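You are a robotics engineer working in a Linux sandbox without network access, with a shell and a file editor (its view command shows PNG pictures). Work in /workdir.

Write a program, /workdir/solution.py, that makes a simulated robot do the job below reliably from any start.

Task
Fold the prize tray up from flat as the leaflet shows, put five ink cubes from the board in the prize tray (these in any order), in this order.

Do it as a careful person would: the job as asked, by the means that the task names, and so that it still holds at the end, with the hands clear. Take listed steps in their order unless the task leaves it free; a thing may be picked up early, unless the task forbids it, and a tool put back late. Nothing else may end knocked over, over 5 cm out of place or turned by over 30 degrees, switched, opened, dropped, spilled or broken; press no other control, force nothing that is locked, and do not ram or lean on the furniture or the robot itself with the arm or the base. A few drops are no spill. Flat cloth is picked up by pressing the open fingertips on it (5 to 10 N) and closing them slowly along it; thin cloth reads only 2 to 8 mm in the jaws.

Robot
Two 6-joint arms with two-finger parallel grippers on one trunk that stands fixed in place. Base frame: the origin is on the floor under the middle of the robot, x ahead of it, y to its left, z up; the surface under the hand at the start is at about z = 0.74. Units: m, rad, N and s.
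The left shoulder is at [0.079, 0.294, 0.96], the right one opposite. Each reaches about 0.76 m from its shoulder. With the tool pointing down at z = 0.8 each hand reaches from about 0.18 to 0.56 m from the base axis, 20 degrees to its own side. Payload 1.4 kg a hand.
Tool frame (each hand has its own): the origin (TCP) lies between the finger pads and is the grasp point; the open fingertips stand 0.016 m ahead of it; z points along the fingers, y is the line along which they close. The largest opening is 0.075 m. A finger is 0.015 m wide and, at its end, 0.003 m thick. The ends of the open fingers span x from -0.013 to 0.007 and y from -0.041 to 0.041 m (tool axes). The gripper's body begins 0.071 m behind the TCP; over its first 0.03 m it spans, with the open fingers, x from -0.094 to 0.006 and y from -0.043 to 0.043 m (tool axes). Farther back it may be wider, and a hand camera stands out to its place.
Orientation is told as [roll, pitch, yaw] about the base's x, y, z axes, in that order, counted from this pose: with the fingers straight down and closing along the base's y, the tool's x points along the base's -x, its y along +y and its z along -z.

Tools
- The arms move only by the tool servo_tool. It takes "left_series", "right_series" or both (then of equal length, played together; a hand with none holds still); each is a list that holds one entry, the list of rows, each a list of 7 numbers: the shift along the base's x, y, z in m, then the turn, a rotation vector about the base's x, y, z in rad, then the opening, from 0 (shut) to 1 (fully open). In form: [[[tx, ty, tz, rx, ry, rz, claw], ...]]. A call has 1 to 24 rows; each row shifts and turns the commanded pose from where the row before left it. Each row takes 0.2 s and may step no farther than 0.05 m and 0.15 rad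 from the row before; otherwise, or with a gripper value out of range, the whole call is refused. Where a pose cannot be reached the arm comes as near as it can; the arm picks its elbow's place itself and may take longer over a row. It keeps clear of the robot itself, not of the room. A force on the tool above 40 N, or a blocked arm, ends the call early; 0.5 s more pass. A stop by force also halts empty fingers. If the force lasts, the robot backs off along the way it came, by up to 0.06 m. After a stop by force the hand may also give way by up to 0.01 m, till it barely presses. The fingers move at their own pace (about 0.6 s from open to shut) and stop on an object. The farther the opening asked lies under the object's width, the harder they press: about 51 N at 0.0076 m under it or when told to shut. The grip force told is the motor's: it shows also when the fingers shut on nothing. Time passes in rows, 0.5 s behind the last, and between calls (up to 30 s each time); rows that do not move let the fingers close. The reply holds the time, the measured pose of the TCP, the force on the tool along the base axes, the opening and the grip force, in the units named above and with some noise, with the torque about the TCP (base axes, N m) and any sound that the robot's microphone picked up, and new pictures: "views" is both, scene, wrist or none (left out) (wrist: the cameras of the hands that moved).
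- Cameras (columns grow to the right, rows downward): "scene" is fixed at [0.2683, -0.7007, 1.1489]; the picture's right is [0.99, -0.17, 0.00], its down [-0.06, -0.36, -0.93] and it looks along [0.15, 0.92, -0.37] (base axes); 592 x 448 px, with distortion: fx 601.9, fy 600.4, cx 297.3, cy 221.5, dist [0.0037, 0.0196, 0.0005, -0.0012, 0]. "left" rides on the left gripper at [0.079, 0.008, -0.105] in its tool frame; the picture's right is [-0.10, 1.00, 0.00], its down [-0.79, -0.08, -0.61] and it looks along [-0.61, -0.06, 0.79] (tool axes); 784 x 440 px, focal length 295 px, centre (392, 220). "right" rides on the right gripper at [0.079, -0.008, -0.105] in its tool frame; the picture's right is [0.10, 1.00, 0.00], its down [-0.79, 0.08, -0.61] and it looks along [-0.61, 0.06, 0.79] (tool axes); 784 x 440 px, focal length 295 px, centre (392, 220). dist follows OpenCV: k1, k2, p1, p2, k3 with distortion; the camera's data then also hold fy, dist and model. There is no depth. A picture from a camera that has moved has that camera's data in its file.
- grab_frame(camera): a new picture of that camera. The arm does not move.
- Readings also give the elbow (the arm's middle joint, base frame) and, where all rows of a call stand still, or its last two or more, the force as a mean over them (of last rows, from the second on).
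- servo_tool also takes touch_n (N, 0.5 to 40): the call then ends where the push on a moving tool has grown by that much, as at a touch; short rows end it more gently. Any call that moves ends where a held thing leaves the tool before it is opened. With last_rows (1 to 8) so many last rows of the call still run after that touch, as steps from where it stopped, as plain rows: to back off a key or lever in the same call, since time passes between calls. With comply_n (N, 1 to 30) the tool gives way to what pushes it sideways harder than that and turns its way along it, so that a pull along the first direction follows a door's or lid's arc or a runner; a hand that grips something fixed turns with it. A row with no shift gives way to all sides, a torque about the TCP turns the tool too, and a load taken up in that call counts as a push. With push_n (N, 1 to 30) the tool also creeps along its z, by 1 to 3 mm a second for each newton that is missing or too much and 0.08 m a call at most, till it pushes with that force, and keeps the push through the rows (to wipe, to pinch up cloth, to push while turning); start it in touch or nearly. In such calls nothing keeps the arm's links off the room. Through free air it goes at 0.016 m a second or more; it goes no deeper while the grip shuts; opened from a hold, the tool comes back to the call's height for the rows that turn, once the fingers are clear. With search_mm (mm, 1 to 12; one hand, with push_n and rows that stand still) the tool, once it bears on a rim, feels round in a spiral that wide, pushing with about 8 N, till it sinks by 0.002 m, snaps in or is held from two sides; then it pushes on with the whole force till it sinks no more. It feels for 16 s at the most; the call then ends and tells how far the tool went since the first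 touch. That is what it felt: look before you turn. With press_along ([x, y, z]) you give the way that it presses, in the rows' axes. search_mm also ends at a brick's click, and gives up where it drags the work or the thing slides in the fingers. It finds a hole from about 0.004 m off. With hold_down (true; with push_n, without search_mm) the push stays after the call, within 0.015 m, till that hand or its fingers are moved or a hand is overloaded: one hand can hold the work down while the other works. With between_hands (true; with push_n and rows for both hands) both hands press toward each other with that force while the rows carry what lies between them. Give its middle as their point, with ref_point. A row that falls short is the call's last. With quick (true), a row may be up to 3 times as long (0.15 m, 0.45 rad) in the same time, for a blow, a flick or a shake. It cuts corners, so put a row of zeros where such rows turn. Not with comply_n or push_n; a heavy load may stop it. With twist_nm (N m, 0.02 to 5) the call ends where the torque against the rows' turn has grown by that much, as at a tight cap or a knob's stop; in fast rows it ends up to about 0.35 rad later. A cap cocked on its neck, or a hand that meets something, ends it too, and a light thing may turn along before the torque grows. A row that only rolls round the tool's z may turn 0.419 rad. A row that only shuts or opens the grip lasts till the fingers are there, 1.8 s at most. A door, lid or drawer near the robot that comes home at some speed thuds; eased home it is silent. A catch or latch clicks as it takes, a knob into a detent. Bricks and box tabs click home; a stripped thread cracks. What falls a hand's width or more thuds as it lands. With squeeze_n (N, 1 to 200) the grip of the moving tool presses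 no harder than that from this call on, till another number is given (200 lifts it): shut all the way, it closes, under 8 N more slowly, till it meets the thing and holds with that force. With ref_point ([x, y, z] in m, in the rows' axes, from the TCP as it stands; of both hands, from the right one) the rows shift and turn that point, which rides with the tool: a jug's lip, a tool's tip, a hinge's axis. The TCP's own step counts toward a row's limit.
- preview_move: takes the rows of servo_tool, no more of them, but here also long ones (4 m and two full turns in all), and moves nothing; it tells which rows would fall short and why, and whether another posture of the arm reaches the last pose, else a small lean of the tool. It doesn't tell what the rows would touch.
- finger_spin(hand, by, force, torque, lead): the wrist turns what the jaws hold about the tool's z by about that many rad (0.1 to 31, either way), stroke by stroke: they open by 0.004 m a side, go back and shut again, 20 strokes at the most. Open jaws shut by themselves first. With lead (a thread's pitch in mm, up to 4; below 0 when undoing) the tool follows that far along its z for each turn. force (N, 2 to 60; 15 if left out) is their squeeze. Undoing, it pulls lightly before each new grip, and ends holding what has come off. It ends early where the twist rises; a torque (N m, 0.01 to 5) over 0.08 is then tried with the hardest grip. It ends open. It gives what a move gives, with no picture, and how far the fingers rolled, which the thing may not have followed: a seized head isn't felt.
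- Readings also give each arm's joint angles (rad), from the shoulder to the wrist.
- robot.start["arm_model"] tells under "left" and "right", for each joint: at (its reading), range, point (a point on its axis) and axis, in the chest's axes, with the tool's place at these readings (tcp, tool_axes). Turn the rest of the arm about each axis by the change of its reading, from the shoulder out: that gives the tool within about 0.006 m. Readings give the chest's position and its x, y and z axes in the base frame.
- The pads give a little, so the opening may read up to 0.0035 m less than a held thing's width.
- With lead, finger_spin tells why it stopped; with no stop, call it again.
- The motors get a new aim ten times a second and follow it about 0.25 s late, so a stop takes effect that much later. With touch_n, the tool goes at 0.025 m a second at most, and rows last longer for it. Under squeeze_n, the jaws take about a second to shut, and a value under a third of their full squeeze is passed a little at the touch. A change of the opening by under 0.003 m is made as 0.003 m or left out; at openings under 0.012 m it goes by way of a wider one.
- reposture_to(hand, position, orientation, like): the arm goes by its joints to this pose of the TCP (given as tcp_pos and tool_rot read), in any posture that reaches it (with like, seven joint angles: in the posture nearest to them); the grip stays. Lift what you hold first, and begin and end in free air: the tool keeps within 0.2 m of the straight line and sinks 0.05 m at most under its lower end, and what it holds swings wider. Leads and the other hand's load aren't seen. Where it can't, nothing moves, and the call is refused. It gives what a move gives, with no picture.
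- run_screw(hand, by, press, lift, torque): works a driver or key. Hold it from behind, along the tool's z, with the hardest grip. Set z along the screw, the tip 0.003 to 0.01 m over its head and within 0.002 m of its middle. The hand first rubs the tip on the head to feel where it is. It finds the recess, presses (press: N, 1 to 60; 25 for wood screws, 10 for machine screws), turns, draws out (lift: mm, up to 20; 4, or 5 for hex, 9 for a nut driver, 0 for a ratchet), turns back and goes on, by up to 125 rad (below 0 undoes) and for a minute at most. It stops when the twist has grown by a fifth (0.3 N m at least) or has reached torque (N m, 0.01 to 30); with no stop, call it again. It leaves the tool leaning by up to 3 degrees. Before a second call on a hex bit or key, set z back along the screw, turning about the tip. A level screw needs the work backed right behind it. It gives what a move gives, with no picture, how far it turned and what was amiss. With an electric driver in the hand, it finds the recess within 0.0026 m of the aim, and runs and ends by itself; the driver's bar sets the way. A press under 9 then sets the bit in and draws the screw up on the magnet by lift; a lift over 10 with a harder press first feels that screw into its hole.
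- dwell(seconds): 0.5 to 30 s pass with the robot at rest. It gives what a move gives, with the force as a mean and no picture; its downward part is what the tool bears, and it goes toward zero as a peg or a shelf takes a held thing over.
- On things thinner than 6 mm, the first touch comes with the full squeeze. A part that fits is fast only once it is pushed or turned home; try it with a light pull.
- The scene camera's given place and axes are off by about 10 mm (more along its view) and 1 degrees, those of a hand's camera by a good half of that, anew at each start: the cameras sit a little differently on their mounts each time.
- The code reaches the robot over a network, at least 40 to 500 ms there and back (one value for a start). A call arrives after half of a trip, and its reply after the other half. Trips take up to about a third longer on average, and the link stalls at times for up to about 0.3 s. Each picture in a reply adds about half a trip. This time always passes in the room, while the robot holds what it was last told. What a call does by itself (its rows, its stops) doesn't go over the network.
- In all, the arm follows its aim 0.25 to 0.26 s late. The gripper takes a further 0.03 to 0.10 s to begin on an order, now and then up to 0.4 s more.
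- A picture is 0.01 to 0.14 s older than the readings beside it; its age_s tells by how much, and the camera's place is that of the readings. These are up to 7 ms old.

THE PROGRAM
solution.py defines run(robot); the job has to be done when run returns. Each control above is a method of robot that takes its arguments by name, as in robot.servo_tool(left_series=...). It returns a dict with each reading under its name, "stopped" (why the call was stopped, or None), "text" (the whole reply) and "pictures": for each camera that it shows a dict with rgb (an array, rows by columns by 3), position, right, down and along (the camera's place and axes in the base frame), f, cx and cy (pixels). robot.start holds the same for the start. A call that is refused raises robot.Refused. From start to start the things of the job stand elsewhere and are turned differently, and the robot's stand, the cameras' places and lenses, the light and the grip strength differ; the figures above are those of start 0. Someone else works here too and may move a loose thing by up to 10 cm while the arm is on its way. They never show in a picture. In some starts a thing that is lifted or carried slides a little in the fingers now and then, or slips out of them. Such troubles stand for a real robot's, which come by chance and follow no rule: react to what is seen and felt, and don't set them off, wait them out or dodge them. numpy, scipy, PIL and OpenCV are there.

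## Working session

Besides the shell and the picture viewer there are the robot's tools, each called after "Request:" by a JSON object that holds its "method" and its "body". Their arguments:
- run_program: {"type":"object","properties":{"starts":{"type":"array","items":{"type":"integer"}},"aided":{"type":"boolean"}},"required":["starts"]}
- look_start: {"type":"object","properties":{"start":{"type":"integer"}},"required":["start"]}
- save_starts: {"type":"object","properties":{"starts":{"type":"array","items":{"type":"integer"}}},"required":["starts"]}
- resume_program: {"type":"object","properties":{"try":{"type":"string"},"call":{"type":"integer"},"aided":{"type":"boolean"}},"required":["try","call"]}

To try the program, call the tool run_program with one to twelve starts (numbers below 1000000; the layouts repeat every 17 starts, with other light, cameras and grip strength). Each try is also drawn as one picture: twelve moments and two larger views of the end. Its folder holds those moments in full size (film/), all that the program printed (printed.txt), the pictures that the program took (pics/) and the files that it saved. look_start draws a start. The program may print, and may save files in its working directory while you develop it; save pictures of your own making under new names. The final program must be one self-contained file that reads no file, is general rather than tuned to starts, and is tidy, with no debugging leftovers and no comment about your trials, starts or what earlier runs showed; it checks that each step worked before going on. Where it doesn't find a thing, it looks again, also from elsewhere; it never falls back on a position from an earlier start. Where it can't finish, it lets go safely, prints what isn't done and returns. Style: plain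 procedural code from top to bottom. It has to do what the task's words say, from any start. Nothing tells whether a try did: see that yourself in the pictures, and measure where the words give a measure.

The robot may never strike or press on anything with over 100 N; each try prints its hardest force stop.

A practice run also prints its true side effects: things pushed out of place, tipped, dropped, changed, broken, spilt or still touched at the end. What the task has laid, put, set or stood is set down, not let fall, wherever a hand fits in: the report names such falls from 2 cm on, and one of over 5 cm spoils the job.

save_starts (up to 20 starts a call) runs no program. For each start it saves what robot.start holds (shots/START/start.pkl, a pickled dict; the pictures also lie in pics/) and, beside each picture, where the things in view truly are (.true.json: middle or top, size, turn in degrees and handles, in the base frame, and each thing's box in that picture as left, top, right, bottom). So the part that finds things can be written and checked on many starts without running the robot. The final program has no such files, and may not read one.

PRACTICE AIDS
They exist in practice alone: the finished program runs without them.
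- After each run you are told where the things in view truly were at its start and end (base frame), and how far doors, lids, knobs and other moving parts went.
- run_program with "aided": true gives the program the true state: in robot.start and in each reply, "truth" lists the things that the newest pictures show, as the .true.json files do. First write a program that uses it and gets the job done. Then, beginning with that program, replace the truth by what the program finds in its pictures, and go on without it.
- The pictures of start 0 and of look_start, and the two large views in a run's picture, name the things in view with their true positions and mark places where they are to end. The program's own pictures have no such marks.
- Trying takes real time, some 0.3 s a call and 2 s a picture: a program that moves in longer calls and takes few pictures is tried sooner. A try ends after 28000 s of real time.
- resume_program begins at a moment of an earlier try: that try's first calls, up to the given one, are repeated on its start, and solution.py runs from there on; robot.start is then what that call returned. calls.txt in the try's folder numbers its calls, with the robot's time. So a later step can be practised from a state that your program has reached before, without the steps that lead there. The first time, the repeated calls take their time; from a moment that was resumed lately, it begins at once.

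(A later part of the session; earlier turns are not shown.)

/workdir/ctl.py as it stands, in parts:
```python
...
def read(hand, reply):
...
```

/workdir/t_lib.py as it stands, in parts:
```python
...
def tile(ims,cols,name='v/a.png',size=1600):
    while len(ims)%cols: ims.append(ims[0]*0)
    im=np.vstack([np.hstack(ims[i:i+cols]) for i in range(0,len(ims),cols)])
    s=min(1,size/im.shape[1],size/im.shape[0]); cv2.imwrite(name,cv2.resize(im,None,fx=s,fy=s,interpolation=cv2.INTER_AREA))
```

```bash
cd /workdir && cat d_fold.py
```

```text
# ---------------------------------------------------------------- moving the tray

def awkwardness(tray, centres, end):
    """How badly each place suits the tray, with the given end to the left and still to be folded."""
    near = 0.075 if min(tray['wall'].values()) > 60 else 0.118
    back = 0.12 if tray['end'][-end][0] > 60 else 0.2
    needs = np.array([(-0.06, -back, 4), (0, -back, 4), (0.06, -back, 4), (0.125, -0.1, 2), (0.125, 0.1, 2), (-near, -0.05, 1),
                      (-near, 0.05, 1), (-0.045, 0.15, 0.5), (0.045, 0.15, 0.5), (0, 0.2, 0.1)])
    lack = np.maximum(0, 0.008 - room_at(tray, centres[:, None, :2] + needs[:, :2]))
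    x, y = centres[:, 0], centres[:, 1]
    return lack @ needs[:, 2] + 0.15 * np.abs(x - 0.385) + np.maximum(0, 0.35 - x) + 0.08 * np.abs(y - 0.15)


def best_place(tray, end):
    """The best place for the tray, and how much worse its present one is."""
    centres = plane(np.arange(0.34, 0.47, 0.005), np.arange(-0.05, 0.35, 0.005), TABLE['c'][2]).reshape(-1, 3)
    cost = awkwardness(tray, centres, end)
    return centres[np.argmin(cost)], awkwardness(tray, tray['c'][None], end)[0] - cost.min()


def drag(hand, tray, goal):
    """Draw the flat blank toward a place with the fingertips pressed lightly on it."""
    shift = tray['T'].T @ (goal - tray['c'])
    along = shift / np.linalg.norm(shift)
    spot = 0.04 * along + CARD * UP
    R = leaning(tray['T'].T @ X, 12) @ tray['T'].T @ DOWN
    if travel(hand, spot + 0.06 * UP, R, 0.05, views='wrist') and still_there(hand, tray) and place(hand, spot + 0.006 * UP, R):
        glide(hand, [(spot,), (None, None, None, -5 * UP), (None, None, None, 3 * along - 5 * UP), (spot + shift + 0.012 * along,), ()],
              step=0.008, tag='dragged')
        glide(hand, [(pose(hand)[0], None, None, 0 * UP), (pose(hand)[0] + 0.06 * UP,)], tag='drag off')


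def carry(hand, tray, goal, turn):
    """Take the tray by a long wall, slide it to a place and turn it there as far as the wrist allows."""
    shift = tray['T'].T @ (goal - tray['c'])
    stages = [(0 * X, 0), (shift / 2, 0), (shift, 0)] + [(shift, a) for a in np.linspace(0, turn, int(abs(turn) / 10) + 2)[1:]]
    ways = []
    for side, along, s in itertools.product([side for side in (-1, 1) if tray['wall'][side] > 60], (0, -0.05, 0.05), (1, -1)):
        wall = tray['wall'][side]
        R = leaning(side * X, 4 if along else wall - 90) @ facing(s * Y)
        way, worst = [], 0.3
        for offset, angle in stages:
            stage = offset + yawed(angle) @ wall_point(side, wall, 0.02, along), yawed(angle) @ R
            spare = min(margin(hand, *stage), margin(hand, stage[0] + 0.055 * UP, stage[1]))
            if spare < 0.08:
                break
            way, worst = way + [stage], min(worst, spare)
        ways.append((len(way) + worst - 5 * abs(along), way))
    way = max(ways, key=lambda option: option[0], default=(0, []))[1]
    if len(way) < 2:
        raise ValueError('no long wall of the tray is within reach')
    p, R = way[0]
    if not (travel(hand, p - 0.055 * R[:, 2], R, 0.03, views='wrist', squeeze_n=200) and still_there(hand, tray) and place(hand, p, R)):
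        return
    if glide(hand, [(None, None, 0.0), (), ()], squeeze_n=30, tag='wall gripped') and hand['width'] < 0.006:
        glide(hand, [(point + 0.004 * UP, axes) for point, axes in way] + [way[-1], ()], step=0.015, tag='carried %d' % len(way))
    p, R = pose(hand)
    glide(hand, [(None, None, 0.03), (), (), (p - 0.05 * R[:, 2],)], mode='free', squeeze_n=200, tag='let go')
    if len(way) > 2:
        expect_move(tray, way[0], (p, R))


def expect_move(tray, before, after):
    """Take the tray to have gone along with the hand, until the next look."""
    turn = yawed(heading((after[1] @ before[1].T)[:, 0]))
    shift = (after[0] - turn @ before[0]) * [1, 1, 0]
    tray.update(c=tray['c'] + tray['T'] @ shift, T=tray['T'] @ turn)


def settle(hand, tray, end):
    """Bring the tray to a good place with the given end to the left. True if it had to be moved."""
    for moves in range(7):
        turn = (90 - heading(end * tray['T'][:, 1]) + 240) % 360 - 240  # a half turn swings that end past the robot's side
        goal, gain = best_place(tray, end)
        if abs(turn) < 15 and gain < (0.015 if moves in (1, 2) else 0.03):
            return moves > 0
        say('-- settle', goal, gain, turn)  # DEV
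        carry(hand, tray, goal, turn)
        look(hand, tray, 0 * X, Y)
    raise ValueError('the tray does not let itself be moved')


# ---------------------------------------------------------------- folding with one hand
# One finger pins the card to the table while the other bends a flap. A 'pinch' holds the pinned spot,
# the direction 'out' from there to the other finger, and the tool's upright axes.

# Ways to catch the edge of a flap that lies flat, tried in turn: twist, press, steps of (roll, squeeze).
CATCHES = [((12, 4), 19, [(-2, 13)]),
           ((12, 4), 20, [(-2, 14), (-5, 4), (-0.5, 4), (-0.5, 11)]),
           ((0, 0), 18, [(-2.5, 15)]),
           ((12, 2), 18, [(-3.5, 14), (-6, 4), (-2, 4), (-1.5, 9)])]


def pin_tip(pinch, width):
    return TIP - np.sign(pinch['upright'][:, 1] @ pinch['out']) * width / 2 * Y


def pinch_pose(pinch, roll, width):
    """Place and axes of the tool when it is rolled about the pinning fingertip, which lifts the other one."""
    R = leaning(pinch['out'], roll) @ pinch['upright']
    return pinch['spot'] + 0.003 * max(0, sin(roll)) * UP - R @ pin_tip(pinch, width), R


def note_spot(hand, pinch):
    pinch['spot'] = np.r_[pose(hand, pin_tip(pinch, hand['width']))[0][:2], CARD]


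def plan_pinch(hand, hinge, out, inset, most, aside=0.0, twist=(0, 0)):
    """The pinch, inset from a hinge, in the posture that can roll farthest; 'top' tells how far, up to 'most'.

    A twist (pitch, yaw) stands each finger on one corner and lets that corner of the free finger lead.
    """
    options = []
    for k, flip in ((1, 1), (-1, 1), (1, -1), (-1, -1)):
        along = k * np.cross(UP, out)
        turn = yawed(-k * flip * twist[1]) @ about(out, np.radians(k * flip * twist[0]))
        pinch = dict(spot=hinge - inset * out - aside * along + CARD * UP, out=yawed(-k * flip * twist[1]) @ out,
                     upright=turn @ facing(along), hinge=hinge, top=-1)
        p, R = pinch_pose(pinch, -4, OPEN)
        if margin(hand, p + 0.06 * UP, R, TCP) > 0.07:
            for roll in np.linspace(0, most, 10):
                if margin(hand, *pinch_pose(pinch, roll, 0.065), TCP) < 0.07:
                    break
                pinch['top'] = roll
        options.append((pinch['top'] + 3 * flip - 2 * np.linalg.norm(rotation_vector(pinch['upright'] @ pose(hand)[1].T)), pinch))
    return max(options, key=lambda option: option[0])[1]


def land(hand, tray, pinch, roll, press, width=OPEN):
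    p, R = pinch_pose(pinch, roll, width)
    done = (travel(hand, p + 0.06 * UP, R, width, TCP, views='wrist', squeeze_n=200) and still_there(hand, tray)
            and place(hand, p + 0.006 * UP, R, width, TCP) and glide(hand, [(p,), (None, None, None, -press * UP)], TCP, step=0.005))
    note_spot(hand, pinch)
    return done


def leave(hand, pinch, width=OPEN):
    """Let the flap spring back while the card is still pinned, then lift off."""
    if hand['push'][2] > -1:
        return glide(hand, [(None, None, width), (), (pose(hand)[0] + 0.03 * UP,)], mode='free', squeeze_n=200)
    roll = np.degrees(rotation_vector(pose(hand)[1] @ pinch['upright'].T) @ np.cross(pinch['out'], UP))
    hand['opening'] = hand['width']
    note_spot(hand, pinch)
    way = [(*pinch_pose(pinch, roll, w), w, -8 * UP) for w in np.linspace(hand['width'], width, int(abs(width - hand['width']) / 0.01) + 2)]
    return glide(hand, way + [(), (way[-1][0] + 0.05 * UP, None, None, 0 * UP)], TCP, squeeze_n=200)


def lift_flap(hand, tray, hinge, out, length, rest, deepest, most, aside=0.0):
    """Catch a low flap's edge on the free finger's pad and roll the hand, which bends the flap some way up."""
    tray['tries'] += 1
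    twist, press, steps = CATCHES[tray['tries'] % len(CATCHES)] if rest < 4 else ((0, 0), 16, [(-1.5, 15)])
    reach, height = (length, 0) if rest < 4 else (length * cos(rest), length * sin(rest))
    pinch = plan_pinch(hand, hinge, out, min(deepest, 0.0675 - reach), most, aside, twist)
    if land(hand, tray, pinch, steps[0][0], press):
        width = (hinge - pinch['spot']) @ pinch['out'] + reach
        for roll, squeeze in steps:
            hand['opening'] = max(width - 0.014, reach - 0.004)
            if not glide(hand, [pinch_pose(pinch, roll, width), ()] + [()] * (len(steps) == 1), TCP, squeeze_n=squeeze):
                break
            if roll == steps[0][0]:
                note_spot(hand, pinch)
            width = hand['width']
        else:
            DEV['lift'] = 'LIFT v%d rest %.1f %s x%.0f w%.1f g%.0f' % (tray['tries'] % len(CATCHES), rest, 'end' if aside else 'wall', (tray['T'] @ out)[0], width * 1000, hand['reply']['left_grip_force'])  # DEV
            note_spot(hand, pinch)
            angles = np.arange(heading([reach, height]), 125)
            ahead, above = width - reach + length * cos(angles), length * sin(angles)
            span = np.hypot(ahead, above)
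            rolls = np.degrees(np.arctan2(above, ahead) - np.arcsin(np.minimum(1, height / span)))
            widths = np.sqrt(np.maximum(0, span ** 2 - height ** 2))
            top = min(pinch['top'], np.interp(60, angles - rolls, rolls))
            hand['opening'] = np.interp(top, rolls, widths) - 0.012
            glide(hand, [pinch_pose(pinch, roll, np.interp(roll, rolls, widths)) for roll in np.linspace(0, top, int(top / 7) + 2)[1:]], TCP, turn=0.14, tag=DEV['lift'] + ' rolled %d' % top)
    leave(hand, pinch)


def fold_wall(hand, tray, side, peak, radius):
    """Close the jaws on a steep long wall, so that the free fingertip bends it past square to the peak angle."""
    pinch = wall_pinch(hand, side, tray['wall'][side])
    if land(hand, tray, pinch, 3, 20):
        inset = (pinch['hinge'] - pinch['spot']) @ pinch['out']
        way = [(*pinch_pose(pinch, 5, 0.068), 0.068)]
        for angle in np.arange(peak, 79, -12)[::-1]:
            roll = min(pinch['top'], heading([inset + radius * cos(angle) + CARD * sin(angle), radius * sin(angle) - CARD * cos(angle)]))
            width = min(0.066, (inset * sin(angle) + CARD) / sin(angle - roll))
            way.append((*pinch_pose(pinch, roll, width), width))
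        if peak > 150:  # rolling back presses the wall farther down
            way.append(pinch_pose(pinch, 14, width))
        glide(hand, way + [()], TCP, squeeze_n=25, turn=0.07, tag='folded %d in%.0f' % (peak, inset * 1000))
    leave(hand, pinch)


def wall_pinch(hand, side, rest):
    return plan_pinch(hand, side * WALL_HINGE * X, side * X, min(0.046, 0.0675 - WALL * cos(rest)), 36)


def bend_wall(hand, tray, side):
    """One stroke that brings a long wall nearer to upright."""
    rest = tray['wall'][side]
    if rest < 45:
        lift_flap(hand, tray, side * WALL_HINGE * X, side * X, WALL, rest, 0.046, 36)
    elif rest < 65:
        fold_wall(hand, tray, side, 142, 0.026)
    else:
        fold_wall(hand, tray, side, 158, 0.031)
    look(hand, tray, side * WALL_HINGE * X, side * X)


def ear_way(hand, tray, side, end, peak):
    """The way on which the shut fingertips sweep an ear round to the peak angle; None if it is out of reach."""
    wall, start = tray['wall'][side], tray['ear'][side, end] - 28
    angles = np.r_[np.linspace(start, peak, int((peak - start) / 14) + 2), peak]
    pushes = [-side * cos(angle) * X - end * sin(angle) * Y for angle in angles]
    points = [wall_point(side, wall, 0.013, end * (EAR_HINGE + 0.036), angle) - 0.006 * push for angle, push in zip(angles, pushes)]
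    for lean, yaw in ((12, 0), (12, -20), (12, 20), (0, 0), (0, -25), (0, 25), (22, -20), (22, 20)):
        R = leaning(-end * Y, lean) @ yawed(yaw) @ facing(end * Y)
        if all(margin(hand, point + up * UP, R) > 0.08 for point, up in ((points[0], 0.07), (points[0], 0), (points[-1], 0.07))):
            return [(point, R, 0.0, 0.7 * push) for point, push in zip(points, pushes)]
    return None


def bend_ear(hand, tray, side, end, peak):
    way = ear_way(hand, tray, side, end, peak)
    if not way:
        raise ValueError('an ear is out of reach')
    p, R = way[0][:2]
    if travel(hand, p + 0.05 * UP, R, 0.0, squeeze_n=200) and place(hand, p + 0.04 * UP, R) and glide(hand, [(p,), ()], step=0.012, touch_n=12, tag='ear down'):
        glide(hand, way[1:], step=0.012, tag='ear swept %d' % peak)
        glide(hand, [(way[-4][0] + 0.02 * UP, None, None, 0 * UP), (way[-5][0] + 0.06 * UP,)], step=0.015)
    else:
        glide(hand, [(pose(hand)[0] + 0.06 * UP,)], mode='free')


def sweep_inner_wall(hand, tray, end):
    """Bring the shut fingertips, leaning outward, under the inner wall's raised edge and sweep it past square."""
    out, rest = end * Y, tray['end'][end][1]
    crease = (END_HINGE + OUTER + TOP) * out + CARD / 2 * UP
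    R = leaning(-out, 33) @ upright_for(hand, crease, Y)
    way = []
    for angle in np.linspace(rest, 120, int((120 - rest) / 9) + 2):
        along, across = cos(angle) * out + sin(angle) * UP, sin(angle) * out - cos(angle) * UP
        tip = crease + (INNER * along - 0.001 * out - 0.008 * UP if angle < 57 else 0.035 * along + 0.003 * across)
        way.append((np.r_[tip[:2], max(0.004, tip[2])], R, 0.0, -min(4.5, 2.4 / sin(angle)) * out))
    start = way[0][0] + 0.016 * out
    if travel(hand, start + 0.03 * UP, R, 0.0, squeeze_n=200) and place(hand, start + 0.004 * UP, R) and place(hand, start, R, tag='start'):
        glide(hand, [way[0][:1]] + way + [()], step=0.008, tag='swept')
    glide(hand, [(way[-1][0] + 0.035 * out + 0.008 * UP, R, None, 0 * UP), (way[-1][0] + 0.06 * out + 0.05 * UP,)], step=0.015)


def crease_top(hand, tray, end):
    """Press the inner wall flat on the free pad and roll, which breaks the second crease of the narrow top."""
    pinch = plan_pinch(hand, end * END_HINGE * Y, end * Y, -0.028, 16, 0.012)
    if land(hand, tray, pinch, 1, 25, 0.06):
        flush = 0.0505 - (pinch['spot'] - pinch['hinge']) @ pinch['out']
        if glide(hand, [(*pinch_pose(pinch, 1, w), w) for w in np.linspace(0.06, flush + 0.004, 5)[1:]] + [()], TCP, squeeze_n=16, tag='near'):
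            hand['opening'] = 0.003
            for roll, less in ((1, 0), (9, 0.004), (15, 0.007)):
                if not glide(hand, [pinch_pose(pinch, roll, flush - less), ()], TCP, tag='top %d' % roll):
                    break
    leave(hand, pinch)


# ---------------------------------------------------------------- closing an end with both hands

def hold_floor(hand, tray, end):
    """Set the shut fingertips on the floor near the other end, leaning away from the end that is being closed."""
    for lean in (26, 32, 38):
        along = 0.076 - WALL * sin(lean) / cos(lean) if is_closed(tray, -end) else 0.066
        spot = -along * end * Y + CARD * UP
        R = leaning(yawed(-25) @ (end * Y), lean) @ facing(end * X)
        if min(margin(hand, spot, R), margin(hand, spot - 0.07 * R[:, 2], R)) > 0.15:
            return (travel(hand, spot - 0.07 * R[:, 2], R, 0.0, views='wrist', squeeze_n=200) and still_there(hand, tray)
                    and place(hand, spot + 0.007 * UP, R) and glide(hand, [(spot,), (None, None, None, -15 * UP)], step=0.005, tag='hold %d' % lean))
    raise ValueError('the right hand cannot reach the tray')


def still_presses(holder):
    """Whether the holding hand's push lasts; a stop of the other hand ends it."""
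    take_readings(holder, holder['robot'].dwell(seconds=0.5))
    log(holder, holder['reply'], '', TIP, None)  # DEV
    if holder['reply']['right_wrist_force'][2] < 10:
        say('dropped', holder['reply']['right_wrist_force'])  # DEV
        forget_command(holder)
    return holder['push'][2] < -1


def release_floor(holder):
    if still_presses(holder):
        glide(holder, [(None, None, None, 0 * UP), ()], tag='unloaded')
    for _ in range(4):
        p, R = pose(holder)
        if p[2] > 0.05:
            break
        glide(holder, [(p + 0.03 * UP - 0.02 * (p[2] > 0.015) * R[:, 2],), ()], step=0.015, mode='free', tag='released')
    park(holder)


def erect(hand, tray, end):
    """Grip the inner wall and pull the outer wall up by it."""
    upright = upright_for(hand, end * END_HINGE * Y + 0.03 * UP, Y)

    def grip(outer, curl):
        return end_point(end, outer, curl, 0.0, OUTER + TOP + 0.022), leaning(end * Y, np.clip(outer + curl - 90, -20, 20)) @ upright

    p, R = grip(*tray['end'][end])
    if not (travel(hand, p - 0.05 * R[:, 2], R, 0.03, height=0.11, squeeze_n=200) and place(hand, p, R, tag='start')
            and glide(hand, [(None, None, 0.0), ()], squeeze_n=30, tag='gripped')):
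        return
    for outer, top, total in ((30, 62, 102), (55, 80, 105), (70, 90, 108), (80, 95, 110), (45, 75, 110)):
        s, h = np.array([[cos(a), sin(a)] for a in (outer, top, total)]).T @ [OUTER, TOP, 0.022]
        stage = np.array([0, end * (END_HINGE + s), h + CARD / 2]), leaning(end * Y, total - 90) @ upright
        if not glide(hand, [stage, ()], step=0.005, mode='follow' if outer != 45 else 'free', tag='raised %d' % outer):
            break
    p, R = pose(hand)
    glide(hand, [(None, None, 0.05), (), (), (p - 0.03 * R[:, 2],), (p + 0.06 * UP, upright)], mode='free', squeeze_n=200, tag='away')


def tuck(hand, tray, end):
    """One finger pushes the outer wall upright while the other rolls the inner wall over the ears and down inside them."""
    upright = upright_for(hand, end * END_HINGE * Y + 0.03 * UP, Y)
    pinch = dict(out=-end * Y, upright=upright)

    def outer_tip(outside, height, lean, width, press=0):
        R = leaning(-end * Y, lean) @ upright
        p = np.array([0, end * (END_HINGE + outside / 1000), height / 1000]) - R @ pin_tip(pinch, width / 1000)
        return p, R, width / 1000, -press * UP

    lean = next((lean for lean in (38, 34) if all(margin(hand, *outer_tip(*spot, lean, 34)[:2], TCP) > 0.08 for spot in ((70, 28), (4, 37)))), 30)
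    if not (travel(hand, *outer_tip(70, 75, 30, 34)[:3], TCP, height=0.11, squeeze_n=200) and place(hand, *outer_tip(70, 28, lean, 34)[:3], TCP, tag='start')):
        return False
    for stage in ((42, 28, lean, 34), (24, 29.5, lean, 34), (13.5, 34.5, lean, 34), (5, 36.5, lean, 34), (6, 36, 19, 30, 2),
                  (5, 33, 0, 24), (4, 28, 0, 19), (3, 18, 0, 13)):
        goal = outer_tip(*stage)
        glide(hand, [goal, ()], TCP, step=0.006, mode='follow', squeeze_n=20, tag='tuck %d %d %d' % stage[:3])
        if 'force' in (hand['reply']['stopped'] or '') or pose(hand, TCP)[0][2] > goal[0][2] + 0.016:  # the inner wall rests on the ears
            return False
    return True


def latch(hand, end):
    """Squeeze the double wall at its foot, which brings the tabs over their slots, then slide down it to drive them in."""
    upright = upright_for(hand, end * END_HINGE * Y + 0.03 * UP, Y)
    spot, heard = end * (END_HINGE - 0.003) * Y, hand['clicks']
    glide(hand, [(None, None, 0.0), (), ()], squeeze_n=14, tag='low')
    for squeeze in (14, 17):
        if hand['clicks'] >= heard + 2:
            break
        let_go(hand, 0.013)
        place(hand, spot + 0.034 * UP, upright, 0.013, tag='up')
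        glide(hand, [(spot + 0.03 * UP, None, 0.0), (), (), ()], squeeze_n=squeeze, tag='shut %d' % squeeze)
        if not 0.004 < hand['width'] < 0.012:
            break
        for height, press in ((0.024, 1.4), (0.015, 1.4)):
            if hand['clicks'] < heard + 2:
                glide(hand, [(spot + height * UP, None, None, -press * squeeze * UP), ()], tag='slid')


def press_top(hand, end, inset):
    """Press on the top of an end wall whose tabs stand in their slots but have not clicked."""
    spot = end * (END_HINGE - inset) * Y + (OUTER + 0.003) * UP
    R = max((yawed(yaw) @ upright_for(hand, spot, Y) for yaw in (-50, 50)), key=lambda R: margin(hand, spot, R))
    if travel(hand, spot + 0.03 * UP, R, 0.0, squeeze_n=200) and place(hand, spot + 0.006 * UP, R):
        glide(hand, [(spot,), (None, None, None, -22 * UP), ()], step=0.005, tag='top pressed')
    glide(hand, [(None, None, None, 0 * UP), (spot + 0.04 * UP,)])


def close_end(hand, tray, end):
    """Push the end wall upright, roll the inner wall over and latch it."""
    if tuck(hand, tray, end):
        latch(hand, end)
    withdraw(hand)


# ---------------------------------------------------------------- the leaflet's steps

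def left_end(tray):
    return 1 if tray['T'][1, 1] > 0 else -1


def raise_long_walls(hand, tray):
    end = left_end(tray)
    for extra in (0, 0, 0.015, 0.03, 0.04):
        ease = {side: min(wall_pinch(hand, side, rest)['top'] for rest in (0, 60)) - 0.1 * side * end for side in (-1, 1)}
        if max(ease.values()) > 27:
            break
        say('-- drag', ease, best_place(tray, end))  # DEV
        drag(hand, tray, best_place(tray, end)[0] - extra * X)
        look(hand, tray, 0 * X, Y)
    for side in sorted(ease, key=ease.get, reverse=True):
        folds = 0
        for _ in range(50):
            if tray['wall'][side] >= 85 or (folds >= 3 and tray['wall'][side] >= 76):
                break
            if tray['wall'][-side] > 60:
                settle(hand, tray, end)
            folds += tray['wall'][side] > 60
            bend_wall(hand, tray, side)
        if tray['wall'][side] < 70:
            raise ValueError('a long wall does not stay up')


def is_closed(tray, end):
    return tray['clicks'][end] >= 2


def work_on_end(hand, holder, tray, end):
    """Stroke by stroke: ears in, inner wall and top creased, end wall up, inner wall over and latched."""
    counts = collections.Counter()
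    while not is_closed(tray, end) and counts['all'] < 50 and counts['tuck'] < 5 and counts['press'] < 4:
        if not still_presses(holder):
            glide(holder, [(None, None, None, -15 * UP)], tag='press')
        heard, (outer, curl) = hand['clicks'], tray['end'][end]
        side = min((-1, 1), key=lambda side: tray['ear'][side, end])
        if outer < 15 and curl < 25 and tray['ear'][side, end] < 72:
            stroke = side
            bend_ear(hand, tray, side, end, min(160, 149 + 5 * counts[side]))
        elif outer < 26 and curl < 15:
            stroke = 'lift'
            lift_flap(hand, tray, end * (END_HINGE + OUTER + TOP / 2) * Y, end * Y, INNER + TOP / 2, curl, 0.013, 28, 0.012)
        elif outer < 26 and curl < 42:
            stroke = 'sweep'
            sweep_inner_wall(hand, tray, end)
        elif outer < 26 and curl < 78 and counts['crease'] < 3 and not counts['erect']:
            stroke = 'crease'
            crease_top(hand, tray, end)
        elif outer < 26:
            stroke = 'erect'
            erect(hand, tray, end)
        elif outer > 80:
            stroke = 'press'
            press_top(hand, end, (0.005, 0.008, 0.002, 0.011)[counts[stroke]])
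        else:
            stroke = 'tuck'
            save_state('tuck%d_%d' % (end, DEV['n']), hand, holder, tray)  # DEV
            close_end(hand, tray, end)
        counts.update([stroke, 'all'])
        tray['clicks'][end] += hand['clicks'] - heard
        look(hand, tray, end * 0.12 * Y, end * Y, [end])


def fold_end(left, right, tray, end):
    """Turn the tray so that an end lies to the left, and close that end while the right hand holds the floor."""
    for _ in range(5):
        settle(left, tray, end)
        for side in (-1, 1):
            if tray['wall'][side] < 70 and not is_closed(tray, -end):
                bend_wall(left, tray, side)
        look(left, tray, end * 0.12 * Y, end * Y, [end])
        travel(left, end * 0.17 * Y + 0.12 * UP, upright_for(left, end * 0.12 * Y, Y), OPEN)
        try:
            if hold_floor(right, tray, end):
                save_state('held%d_%d' % (end, DEV['n']), left, right, tray)  # DEV
                work_on_end(left, right, tray, end)
        except ValueError as trouble:
            print('Beginning this end again, as %s.' % trouble)
            crash()  # DEV
            withdraw(left)
        release_floor(right)
        if is_closed(tray, end):
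            return
    raise ValueError('an end wall does not latch')


def fold_tray(left, right, tray):
    raise_long_walls(left, tray)
    save_state('walls', left, right, tray)  # DEV
    end = left_end(tray)
    fold_end(left, right, tray, end)
    save_state('end1', left, right, tray)  # DEV
    fold_end(left, right, tray, -end)
    save_state('end2', left, right, tray)  # DEV
```

```bash
cd /workdir && for s in 17 19 22 31 32; do echo "== $s"; grep -n "STATE end2\|CRASH\|Error\|DONE" runs/061_start$s/out.txt | cut -c1-200; done; awk '/STATE end2/{f=1} f' runs/061_start31/out.txt | cut -c1-220 | head -90
```

```text
== 17
346:STATE end2 call 812 real 2789 cpu 61
563:CRASH Traceback (most recent call last):
568:    raise ValueError('only %d ink cubes are seen in the tray' % len(inside))
569:ValueError: only 3 ink cubes are seen in the tray
== 19
414:STATE end2 call 883 real 3203 cpu 59
628:CRASH Traceback (most recent call last):
633:    raise ValueError('only %d ink cubes are seen in the tray' % len(inside))
634:ValueError: only 2 ink cubes are seen in the tray
== 22
220:STATE end2 call 528 real 2226 cpu 42
438:CRASH Traceback (most recent call last):
443:    raise ValueError('only %d ink cubes are seen in the tray' % len(inside))
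444:ValueError: only 2 ink cubes are seen in the tray
== 31
304:STATE end2 call 1077 real 4193 cpu 84
491:CRASH Traceback (most recent call last):
496:    raise ValueError('only %d ink cubes are seen in the tray' % len(inside))
497:ValueError: only 0 ink cubes are seen in the tray
== 32
270:STATE end2 call 795 real 2771 cpu 66
558:CRASH Traceback (most recent call last):
563:    raise ValueError('only %d ink cubes are seen in the tray' % len(inside))
564:ValueError: only 0 ink cubes are seen in the tray
STATE end2 call 1077 real 4193 cpu 84
inside 0.52 [ 0. -1.] 0.0 []
inside 0.56 [-2. -1.] 0.0 []
inside 0.45 [3. 1.] 0.0 []
1082 cubes [[423.0, -276.0, 31.0, 28.0]]
1083 cubes [[423.0, -276.0, 31.0, 28.0], [503.0, -317.0, 32.0, 32.0], [504.0, -240.0, 31.0, 45.0], [584.0, -319.0, 29.0, 43.0], [584.0, -240.0, 30.0, 45.0]]
plan right 0.175 30 [ 0.423 -0.276  0.031] 3.576 [-0.024 -0.048  0.022] 91.996
1084 cube [ 422.66  -277.931   29.697] [ 423.446 -275.66    31.306] 0.314
1087 at cube r at 420,-279,17 e -2,-1,1 F 1,1,3 w56.1   | 388,107,93 506,-315,30 586,-315,30 506,-237,30 586,-237,30 426,-276,30
1088 at cube r at 422,-276,16 e -0,2,-0 F -3,0,2 w56.1   | 388,107,93 506,-315,30 586,-315,30 506,-237,30 586,-237,30 426,-276,30
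1089 gripped r at 426,-274,18 e 3,4,1 F -2,0,1 w31.7   | 388,107,93 506,-315,30 586,-315,30 506,-237,30 586,-237,30 426,-274,30
1090 lifted r at 424,-276,74 e -2,-2,-1 F 0,0,-2 w31.7   | 388,107,93 425,-275,86t1 586,-315,30 506,-237,30 586,-237,30 506,-315,30
1091 over r at -22,-46,76 e 2,2,1 F 7,8,0 w31.7   | 388,107,93 405,153,85t1 586,-315,30 506,-237,30 586,-237,30 506,-315,30
tray 0.36 [  2. -97.] 5.0
1095 low r at 422,-280,22 e -1,-2,-1 F -1,0,3 w31.7   | 388,107,93 422,-278,35t1 586,-315,30 506,-237,30 586,-237,30 506,-315,30
1096 low r at 423,-279,22 e 1,-1,-1 F -3,-1,-1 w31.7   | 388,107,93 423,-279,34t1 586,-315,30 506,-237,30 586,-237,30 506,-315,30
1097 down r at 423,-278,17 e -0,-0,0 F -2,-2,7 w31.7   | 388,107,93 423,-278,30t1 586,-315,30 506,-237,30 586,-237,30 506,-315,30
1099 opened r at 424,-279,17 e 1,-0,1 F 0,-0,2 w41.9   | 388,107,93 424,-278,30 586,-315,30 506,-237,30 586,-237,30 506,-315,30
1100 risen r at 427,-279,76 e 3,-0,1 F -0,-0,-4 w41.9   | 388,107,93 424,-278,30 586,-315,30 506,-237,30 586,-237,30 506,-315,30
inside 0.49 [ 7. 99.] -5.0 []
inside 0.56 [-1. -2.] 0.0 []
inside 0.47 [0. 0.] 0.0 []
1106 cubes [[421.0, -279.0, 32.0, 27.0]]
1107 cubes [[421.0, -279.0, 32.0, 27.0], [503.0, -317.0, 32.0, 33.0], [504.0, -240.0, 30.0, 46.0], [584.0, -319.0, 29.0, 43.0], [584.0, -241.0, 29.0, 46.0]]
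plan right 0.175 30 [ 0.421 -0.279  0.032] 4.092 [-0.024 -0.048  0.022] 91.996
1108 cube [ 420.099 -280.427   29.59 ] [ 421.492 -278.809   31.914] 0.258
1111 at cube r at 421,-279,18 e 1,1,2 F -0,0,3 w56.4   | 388,107,93 424,-278,30 586,-315,30 506,-237,30 586,-237,30 506,-315,30
1112 at cube r at 419,-281,15 e -1,-0,-2 F -0,-1,-0 w56.4   | 388,107,93 424,-278,30 586,-315,30 506,-237,30 586,-237,30 506,-315,30
1113 gripped r at 419,-281,15 e -2,-1,-2 F 0,-0,2 w31.7   | 388,107,93 424,-279,30 586,-315,30 506,-237,30 586,-237,30 506,-315,30
1114 lifted r at 423,-282,77 e 4,-1,2 F 2,1,-3 w31.7   | 388,107,93 429,-280,92t1 586,-315,30 506,-237,30 586,-237,30 506,-315,30
1115 over r at -18,-50,76 e 6,-2,1 F 7,7,-0 w31.7   | 388,107,93 402,161,88 586,-315,30 506,-237,30 586,-237,30 506,-315,30
tray 0.35 [  1. -99.] 2.0
1119 low r at 421,-281,26 e 1,-1,3 F 0,-0,2 w31.7   | 388,107,93 426,-280,41 586,-315,30 506,-237,30 586,-237,30 506,-315,30
1120 low r at 419,-281,21 e -1,-1,-1 F -0,-1,2 w31.7   | 388,107,93 425,-281,37 586,-315,30 506,-237,30 586,-237,30 506,-315,30
1121 down r at 416,-282,14 e -4,-1,-2 F -0,0,6 w31.7   | 388,107,93 422,-281,30 586,-315,30 506,-237,30 586,-237,30 506,-315,30
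1123 opened r at 417,-282,15 e 1,-1,1 F -1,-1,0 w41.9   | 388,107,93 422,-281,30 586,-315,30 506,-237,30 586,-237,30 506,-315,30
1124 risen r at 420,-281,76 e 4,1,1 F 0,0,-3 w41.9   | 388,107,93 422,-281,30 586,-315,30 506,-237,30 586,-237,30 506,-315,30
inside 0.48 [  4. 100.] -2.0 []
inside 0.59 [-1.  0.] 0.0 []
inside 0.45 [ 0. -1.] 0.0 []
1130 cubes [[419.0, -279.0, 32.0, 26.0]]
1131 cubes [[419.0, -279.0, 32.0, 26.0], [503.0, -316.0, 32.0, 34.0], [504.0, -240.0, 31.0, 45.0], [584.0, -318.0, 29.0, 42.0], [584.0, -240.0, 29.0, 45.0]]
plan right 0.175 30 [ 0.419 -0.279  0.032] 5.285 [-0.024 -0.048  0.022] 91.996
1132 cube [ 419.001 -282.204   29.356] [ 419.023 -279.475   32.153] 0.266
1134 at cube r at 418,-283,15 e -1,-1,-1 F 0,1,3 w56.4   | 388,107,93 422,-281,30 586,-315,30 506,-237,30 586,-237,30 506,-315,30
1135 at cube r at 419,-282,16 e 0,0,-1 F -1,0,-2 w56.4   | 388,107,93 422,-281,30 586,-315,30 506,-237,30 586,-237,30 506,-315,30
1136 gripped r at 422,-282,17 e 3,0,1 F 1,0,-0 w31.7   | 388,107,93 422,-280,30 586,-315,30 506,-237,30 586,-237,30 506,-315,30
1137 lifted r at 421,-281,76 e -1,0,1 F -0,-1,-3 w31.7   | 388,107,93 422,-281,89t1 586,-315,30 506,-237,30 586,-237,30 506,-315,30
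1138 over r at -24,-51,75 e 0,-3,0 F 7,6,-0 w31.7   | 388,107,93 407,157,86t1 586,-315,30 506,-237,30 586,-237,30 506,-315,30
lost 1138 0.34 [-2. -8.] 1.0
tray 0.34 [-2. -8.] 1.0
1143 low r at 421,-282,23 e 2,0,1 F 0,1,3 w31.7   | 388,107,93 422,-280,37 586,-315,30 506,-237,30 586,-237,30 506,-315,30
1144 low r at 421,-282,23 e 2,-0,1 F 2,-1,-1 w31.7   | 388,107,93 422,-282,36 586,-315,30 506,-237,30 586,-237,30 506,-315,30
1145 down r at 417,-282,16 e -2,1,-0 F -2,-1,7 w31.7   | 388,107,93 418,-282,30t1 586,-315,30 506,-237,30 586,-237,30 506,-315,30
1147 opened r at 414,-281,15 e -3,0,-1 F 1,-1,1 w41.9   | 388,107,93 419,-282,30 586,-315,30 506,-237,30 586,-237,30 506,-315,30
1148 risen r at 416,-282,76 e 2,-0,1 F 2,-0,-3 w41.9   | 388,107,93 419,-282,30 586,-315,30 506,-237,30 586,-237,30 506,-315,30
inside 0.51 [-2.  0.] 0.0 []
inside 0.53 [2. 1.] 0.0 []
inside 0.47 [-2. -1.] 0.0 []
1154 cubes [[416.0, -282.0, 32.0, 27.0]]
1155 cubes [[416.0, -282.0, 32.0, 27.0], [504.0, -316.0, 32.0, 32.0], [506.0, -240.0, 30.0, 45.0], [585.0, -318.0, 30.0, 44.0], [585.0, -240.0, 30.0, 46.0]]
plan right 0.175 30 [ 0.416 -0.282  0.032] 4.33 [0.024 0.048 0.022] 91.996
1156 cube [ 463.3   -257.454   29.843] [ 415.703 -281.573   32.181] 0.202
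1157 cube [ 457.253 -255.879   29.671] [ 463.3   -257.454   29.843] 0.319
1160 at cube r at 456,-256,19 e -1,-0,2 F 0,-0,1 w56.4   | 388,107,93 461,-255,30 586,-315,30 506,-237,30 586,-237,30 506,-315,30
1161 at cube r at 455,-256,16 e -2,-0,-1 F -4,-0,0 w56.4   | 388,107,93 461,-255,30 586,-315,30 506,-237,30 586,-237,30 506,-315,30
1162 gripped r at 457,-257,16 e -0,-1,-1 F -2,-0,1 w31.7   | 388,107,93 461,-255,30 586,-315,30 506,-237,30 586,-237,30 506,-315,30
1163 lifted r at 456,-255,74 e -1,2,-1 F -0,-0,-4 w31.7   | 388,107,93 460,-254,88 586,-315,30 506,-237,30 586,-237,30 506,-315,30
1164 over r at 24,51,74 e -0,3,-1 F -6,-6,-0 w31.7   | 388,107,93 406,161,85 586,-315,30 506,-237,30 586,-237,30 506,-315,30
lost 1164 0.34 [ 1. 98.] 1.0
tray 0.34 [ 1. 98.] 1.0
1169 low r at 458,-254,24 e 1,2,1 F 1,-0,2 w31.7   | 388,107,93 463,-253,39 586,-315,30 506,-237,30 586,-237,30 506,-315,30
1170 low r at 457,-256,22 e 0,-0,-0 F 2,1,2 w31.7   | 388,107,93 461,-254,37 586,-315,30 506,-237,30 586,-237,30 506,-315,30
1171 down r at 454,-257,15 e -3,-1,-2 F -3,0,8 w31.7   | 388,107,93 459,-254,30 586,-315,30 506,-237,30 586,-237,30 506,-315,30
1173 opened r at 455,-256,16 e 1,0,1 F 1,0,-0 w41.9   | 388,107,93 459,-254,30 586,-315,30 506,-237,30 586,-237,30 506,-315,30
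1174 risen r at 457,-255,74 e 2,2,-1 F -0,-0,-2 w41.9   | 388,107,93 459,-254,30 586,-315,30 506,-237,30 586,-237,30 506,-315,30
inside 0.50 [2. 1.] 0.0 []
inside 0.57 [-2. -1.] 0.0 []
inside 0.44 [2. 1.] 0.0 []
1180 cubes [[457.0, -255.0, 31.0, 25.0]]
1181 cubes [[457.0, -255.0, 31.0, 25.0], [503.0, -317.0, 32.0, 34.0], [505.0, -240.0, 31.0, 46.0], [585.0, -319.0, 29.0, 42.0], [584.0, -241.0, 30.0, 47.0]]
plan right 0.175 30 [ 0.457 -0.255  0.031] 4.618 [-0.024 -0.048  0.022] 91.996
1182 cube [ 455.851 -257.068   30.094] [ 456.665 -254.748   30.863] 0.311
1185 at cube r at 456,-259,18 e -0,-1,1 F -0,1,3 w56.4   | 388,107,93 459,-254,30 586,-315,30 506,-237,30 586,-237,30 506,-315,30
1186 at cube r at 454,-256,16 e -2,1,-1 F 0,-0,1 w56.4   | 388,107,93 459,-254,30 586,-315,30 506,-237,30 586,-237,30 506,-315,30
1187 gripped r at 455,-256,15 e -1,1,-2 F -0,-1,2 w31.7   | 388,107,93 459,-256,30 586,-315,30 506,-237,30 586,-237,30 506,-315,30
1188 lifted r at 459,-257,75 e 4,-1,-0 F -0,1,-2 w31.7   | 388,107,93 464,-254,90t1 586,-315,30 506,-237,30 586,-237,30 506,-315,30
1189 over r at -18,-51,79 e 6,-3,4 F 7,6,-1 w31.7   | 388,107,93 401,161,91 586,-315,30 506,-237,30 586,-237,30 506,-315,30
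lost 1189 0.34 [-2. -8.] 1.0
tray 0.34 [-2. -8.] 1.0
```

```bash
cd /workdir && cat t_lib.py && ls runs/061_start31/k | tail -30 | tr '\n' ' ' && for s in 17 19 22 32; do echo "== $s"; awk '/STATE end2/{f=1} f' runs/061_start$s/out.txt | grep "^tray\|^lost\|^plan\|^inside" | cut -c1-130 | head -36; done
```

```text
import pickle,glob,types,sys,os
for f in ['a_base.py','b_arm.py','c_see.py']+sorted(glob.glob('d_*.py')+glob.glob('e_*.py'))+['dev.py']: exec(compile(open(f).read(),f,'exec'))
def keep(*a): pass
def say(*a): print(*a)
def hands(s):
    r=types.SimpleNamespace(start=pickle.load(open(f'shots/{s}/start.pkl','rb')))
    return make_hand(r,'left'),make_hand(r,'right')
def load_view(d,n,frame=None):
    k=pickle.load(open(f'{d}/k/{n:04d}.pkl','rb')); h=k['hand']; h['frame']=frame or k['frame']
    h['reply']=dict(pictures={h['name']:dict(rgb=np.ascontiguousarray(cv2.imread(f'{d}/k/{n:04d}.jpg')[...,::-1]))})
    return take_view(h),k
def tile(ims,cols,name='v/a.png',size=1600):
    while len(ims)%cols: ims.append(ims[0]*0)
    im=np.vstack([np.hstack(ims[i:i+cols]) for i in range(0,len(ims),cols)])
    s=min(1,size/im.shape[1],size/im.shape[0]); cv2.imwrite(name,cv2.resize(im,None,fx=s,fy=s,interpolation=cv2.INTER_AREA))
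1271.jpg 1271.pkl 1272.jpg 1272.pkl 1274.jpg 1274.pkl 1275.jpg 1275.pkl 1276.jpg 1276.pkl 1282.jpg 1282.pkl 1283.jpg 1283.pkl 1294.jpg 1294.pkl 1295.jpg 1295.pkl 1296.jpg 1296.pkl 1298.jpg 1298.pkl 1299.jpg 1299.pkl 1300.jpg 1300.pkl 1307.jpg 1307.pkl 1308.jpg 1308.pkl == 17
inside 0.50 [3. 1.] 0.0 []
inside 0.57 [-3. -1.] 0.0 []
inside 0.43 [3. 2.] 0.0 []
plan left 0.28 12 [ 0.334 -0.073  0.032] 3.187 [ 0.024 -0.048  0.022] -0.863
tray 0.59 [-9. -2.] 0.0
plan left 0.226 12 [ 0.413 -0.073  0.032] -3.726 [-0.024 -0.048  0.022] -0.863
tray 0.49 [6. 1.] 0.0
plan left 0.222 22 [ 0.333 -0.153  0.031] -5.192 [0.024 0.    0.022] -0.863
tray 0.57 [-6. -2.] 0.0
plan right 0.188 22 [ 0.413 -0.15   0.032] 1.939 [-0.024  0.     0.022] 71.137
lost 877 0.27 [ 4. -4.] -3.0
tray 0.27 [ 4. -4.] -3.0
inside 0.51 [-2.  0.] 0.0 [[26.0, 48.0, 23.0]]
inside 0.59 [2. 2.] 0.0 [[26.0, 48.0, 23.0], [-22.0, 50.0, 22.0], [-17.0, 3.0, 23.0]]
inside 0.45 [-2. -2.] 0.0 [[26.0, 48.0, 23.0], [-22.0, 50.0, 22.0], [-17.0, 3.0, 23.0]]
plan right 0.194 22 [ 0.411 -0.151  0.032] 1.661 [0.024 0.    0.022] 71.137
lost 900 0.29 [5. 5.] -3.0
tray 0.29 [5. 5.] -3.0
inside 0.52 [2. 0.] 0.0 [[-25.0, -47.0, 23.0]]
inside 0.58 [-2. -3.] 0.0 [[-25.0, -47.0, 23.0], [18.0, -2.0, 23.0], [23.0, -49.0, 22.0]]
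inside 0.44 [2. 3.] 0.0 [[-25.0, -47.0, 23.0], [18.0, -2.0, 23.0], [23.0, -49.0, 22.0]]
plan right 0.188 22 [ 0.41  -0.153  0.033] 1.282 [-0.024  0.     0.022] 71.137
lost 921 0.31 [-4. -7.] -3.0
tray 0.31 [-4. -7.] -3.0
inside 0.52 [-2.  0.] 0.0 [[26.0, 48.0, 23.0]]
inside 0.59 [2. 2.] 0.0 [[26.0, 48.0, 23.0], [-22.0, 50.0, 23.0], [-17.0, 3.0, 23.0]]
inside 0.43 [-2. -2.] 0.0 [[26.0, 48.0, 23.0], [-22.0, 50.0, 23.0], [-17.0, 3.0, 23.0]]
plan right 0.194 22 [ 0.405 -0.154  0.032] 1.759 [0.024 0.    0.022] 71.137
lost 944 0.30 [5. 6.] -3.0
tray 0.30 [5. 6.] -3.0
inside 0.51 [2. 0.] 0.0 [[-25.0, -48.0, 24.0]]
inside 0.59 [-2. -2.] 0.0 [[-25.0, -48.0, 24.0], [18.0, -3.0, 23.0], [23.0, -50.0, 22.0]]
inside 0.43 [2. 2.] 0.0 [[-25.0, -48.0, 24.0], [18.0, -3.0, 23.0], [23.0, -50.0, 22.0]]
plan right 0.188 22 [ 0.4   -0.156  0.032] 2.603 [-0.024  0.     0.022] 71.137
lost 967 0.32 [-4. -7.] -3.0
tray 0.32 [-4. -7.] -3.0
== 19
inside 0.54 [8. 1.] 0.0 []
inside 0.62 [-3. -2.] 0.0 []
inside 0.44 [3. 1.] 0.0 []
plan left 0.175 30 [ 0.397 -0.172  0.029] -78.358 [-0.024 -0.048  0.022] 0.828
tray 0.53 [-2. -2.] 0.0
plan right 0.175 30 [ 0.474 -0.122  0.026] 9.587 [ 0.024 -0.048  0.022] 90.828
lost 913 0.30 [   7. -108.] 7.0
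tray 0.30 [   7. -108.] 7.0
inside 0.51 [ 0. -2.] 0.0 [[23.0, 49.0, 25.0]]
inside 0.63 [1. 2.] 0.0 [[23.0, 49.0, 25.0]]
inside 0.47 [-1. -1.] 0.0 [[23.0, 49.0, 25.0]]
plan right 0.175 30 [ 0.469 -0.123  0.028] 9.748 [-0.024  0.048  0.022] 90.828
lost 937 0.31 [4. 6.] -1.0
tray 0.31 [4. 6.] -1.0
inside 0.57 [0. 1.] 0.0 [[-22.0, -49.0, 23.0]]
inside 0.62 [-2. -1.] 0.0 [[-22.0, -49.0, 23.0]]
inside 0.45 [2. 1.] 0.0 [[-22.0, -49.0, 23.0]]
plan right 0.175 30 [ 0.469 -0.122  0.025] 9.069 [ 0.024 -0.048  0.022] 90.828
lost 962 0.31 [-4. -5.] 1.0
tray 0.31 [-4. -5.] 1.0
inside 0.53 [-1. -1.] 0.0 [[23.0, 48.0, 24.0]]
inside 0.60 [2. 2.] 0.0 [[23.0, 48.0, 24.0]]
inside 0.48 [-3. -2.] 0.0 [[23.0, 48.0, 24.0]]
plan right 0.175 30 [ 0.47  -0.12   0.026] 8.809 [-0.024  0.048  0.022] 90.828
lost 987 0.30 [ -5. 110.] 7.0
tray 0.30 [ -5. 110.] 7.0
inside 0.56 [0. 1.] 0.0 [[-22.0, -49.0, 25.0]]
inside 0.62 [-1. -1.] 0.0 [[-22.0, -49.0, 25.0]]
inside 0.48 [2. 1.] 0.0 [[-22.0, -49.0, 25.0]]
plan right 0.175 30 [ 0.465 -0.12   0.028] 8.85 [ 0.024 -0.048  0.022] 90.828
lost 1010 0.31 [-4. -6.] 1.0
tray 0.31 [-4. -6.] 1.0
inside 0.54 [ 0. -1.] 0.0 [[23.0, 49.0, 25.0]]
inside 0.63 [1. 1.] 0.0 [[23.0, 49.0, 25.0]]
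inside 0.49 [-2. -1.] 0.0 [[23.0, 49.0, 25.0]]
plan right 0.175 30 [ 0.465 -0.122  0.028] 7.955 [-0.024  0.048  0.022] 90.828
== 22
inside 0.53 [0. 0.] 0.0 []
inside 0.63 [-2.  0.] 0.0 []
inside 0.44 [0. 1.] 0.0 []
plan left 0.28 12 [ 0.307 -0.122  0.035] -0.057 [ 0.024 -0.048  0.022] -0.75
tray 0.59 [-6.  0.] 0.0
plan left 0.222 22 [ 0.386 -0.125  0.035] -6.793 [-0.024 -0.048  0.022] -0.75
tray 0.46 [ 5. -1.] 0.0
plan right 0.222 22 [ 0.382 -0.201  0.036] -0.791 [0.024 0.    0.022] 89.25
tray 0.40 [  3. -52.] 1.0
inside 0.55 [ 2. 53.] -1.0 [[-25.0, -50.0, 23.0]]
inside 0.64 [-2.  1.] 0.0 [[-25.0, -50.0, 23.0], [23.0, -49.0, 23.0]]
inside 0.43 [ 0. -2.] 0.0 [[-25.0, -50.0, 23.0], [23.0, -49.0, 23.0]]
plan right 0.222 22 [ 0.383 -0.201  0.036] -1.308 [0.024 0.    0.022] 89.25
tray 0.37 [ -0. -53.] 3.0
inside 0.50 [ 5. 54.] -3.0 [[-25.0, -50.0, 23.0]]
inside 0.64 [-2.  0.] 0.0 [[-25.0, -50.0, 23.0], [22.0, -49.0, 23.0]]
inside 0.45 [-1.  0.] 0.0 [[-25.0, -50.0, 23.0], [22.0, -49.0, 23.0]]
plan right 0.222 22 [ 0.379 -0.202  0.036] -0.497 [0.024 0.    0.022] 89.25
tray 0.38 [  2. -53.] 1.0
inside 0.53 [ 2. 52.] -1.0 [[-25.0, -50.0, 23.0]]
inside 0.63 [-3.  1.] 0.0 [[-25.0, -50.0, 23.0], [23.0, -49.0, 23.0]]
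inside 0.46 [0. 0.] 0.0 [[-25.0, -50.0, 23.0], [23.0, -49.0, 23.0]]
plan right 0.222 22 [ 0.376 -0.204  0.035] 0.533 [0.024 0.    0.022] 89.25
tray 0.38 [  2. -54.] 3.0
inside 0.50 [ 4. 54.] -3.0 [[-25.0, -50.0, 23.0]]
inside 0.64 [-2.  0.] 0.0 [[-25.0, -50.0, 23.0], [22.0, -49.0, 23.0]]
inside 0.44 [0. 0.] 0.0 [[-25.0, -50.0, 23.0], [22.0, -49.0, 23.0]]
plan right 0.222 22 [ 0.373 -0.206  0.035] 0.879 [0.024 0.    0.022] 89.25
tray 0.35 [  1. -54.] 1.0
inside 0.56 [ 2. 53.] -1.0 [[-25.0, -50.0, 23.0]]
inside 0.64 [-2.  1.] 0.0 [[-25.0, -50.0, 23.0], [22.0, -49.0, 23.0]]
inside 0.46 [0. 0.] 0.0 [[-25.0, -50.0, 23.0], [22.0, -49.0, 23.0]]
plan right 0.222 22 [ 0.369 -0.209  0.035] 1.287 [0.024 0.    0.022] 89.25
tray 0.36 [  1. -54.] 2.0
inside 0.53 [ 3. 54.] -2.0 [[-25.0, -50.0, 23.0]]
inside 0.63 [-2.  0.] 0.0 [[-25.0, -50.0, 23.0], [22.0, -49.0, 23.0]]
== 32
inside 0.53 [1. 0.] 0.0 []
inside 0.58 [-2. -1.] 0.0 []
inside 0.54 [2. 1.] 0.0 []
plan right 0.28 12 [ 0.353 -0.265  0.031] 18.282 [ 0.024 -0.048  0.022] 89.383
lost 808 0.34 [ -3. -95.] 2.0
tray 0.34 [ -3. -95.] 2.0
tray 0.36 [  3. -82.] 3.0
inside 0.50 [ 5. 87.] -2.0 []
inside 0.58 [-2. -1.] 0.0 []
inside 0.53 [ 1. -1.] 0.0 []
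plan right 0.28 12 [ 0.348 -0.265  0.035] 19.628 [ 0.024 -0.048  0.022] 89.383
lost 831 0.35 [ -2. -95.] 2.0
tray 0.35 [ -2. -95.] 2.0
inside 0.48 [-10.  -3.] -1.0 []
inside 0.61 [2. 2.] 0.0 []
inside 0.51 [-2. -1.] 0.0 []
plan right 0.28 12 [ 0.421 -0.208  0.031] 16.305 [-0.024  0.048  0.022] 89.383
lost 867 0.34 [ 4. 96.] 1.0
tray 0.34 [ 4. 96.] 1.0
inside 0.49 [10.  2.] -1.0 []
inside 0.57 [-3. -1.] 0.0 []
inside 0.52 [2. 1.] 0.0 []
plan right 0.28 12 [ 0.419 -0.206  0.031] 16.532 [ 0.024 -0.048  0.022] 89.383
lost 906 0.34 [ -2. -95.] 2.0
tray 0.34 [ -2. -95.] 2.0
lost 908 0.34 [  8. -92.] 2.0
tray 0.34 [  8. -92.] 2.0
inside 0.49 [-4. -5.] 0.0 []
inside 0.56 [2. 2.] 0.0 []
inside 0.48 [-2. -2.] 0.0 []
plan right 0.28 12 [ 0.416 -0.205  0.031] 16.498 [-0.024  0.048  0.022] 89.383
lost 945 0.33 [7. 8.] 2.0
tray 0.33 [7. 8.] 2.0
inside 0.51 [11.  3.] 0.0 []
inside 0.57 [-2. -1.] 0.0 []
inside 0.53 [2. 1.] 0.0 []
```

```bash
cd /workdir && python3 -c "
exec(open('t_lib.py').read())
ims=[cv2.imread(p) for p in ['runs/061_start31/k/1091.jpg','runs/061_start31/k/1079.jpg','runs/061_start17/k/0877.jpg','runs/061_start19/k/0913.jpg','runs/061_start32/k/0808.jpg',sorted(glob.glob('runs/061_start22/k/053*.jpg'))[0]]]
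tile(ims,2)
"
```

```text
(no output)
```

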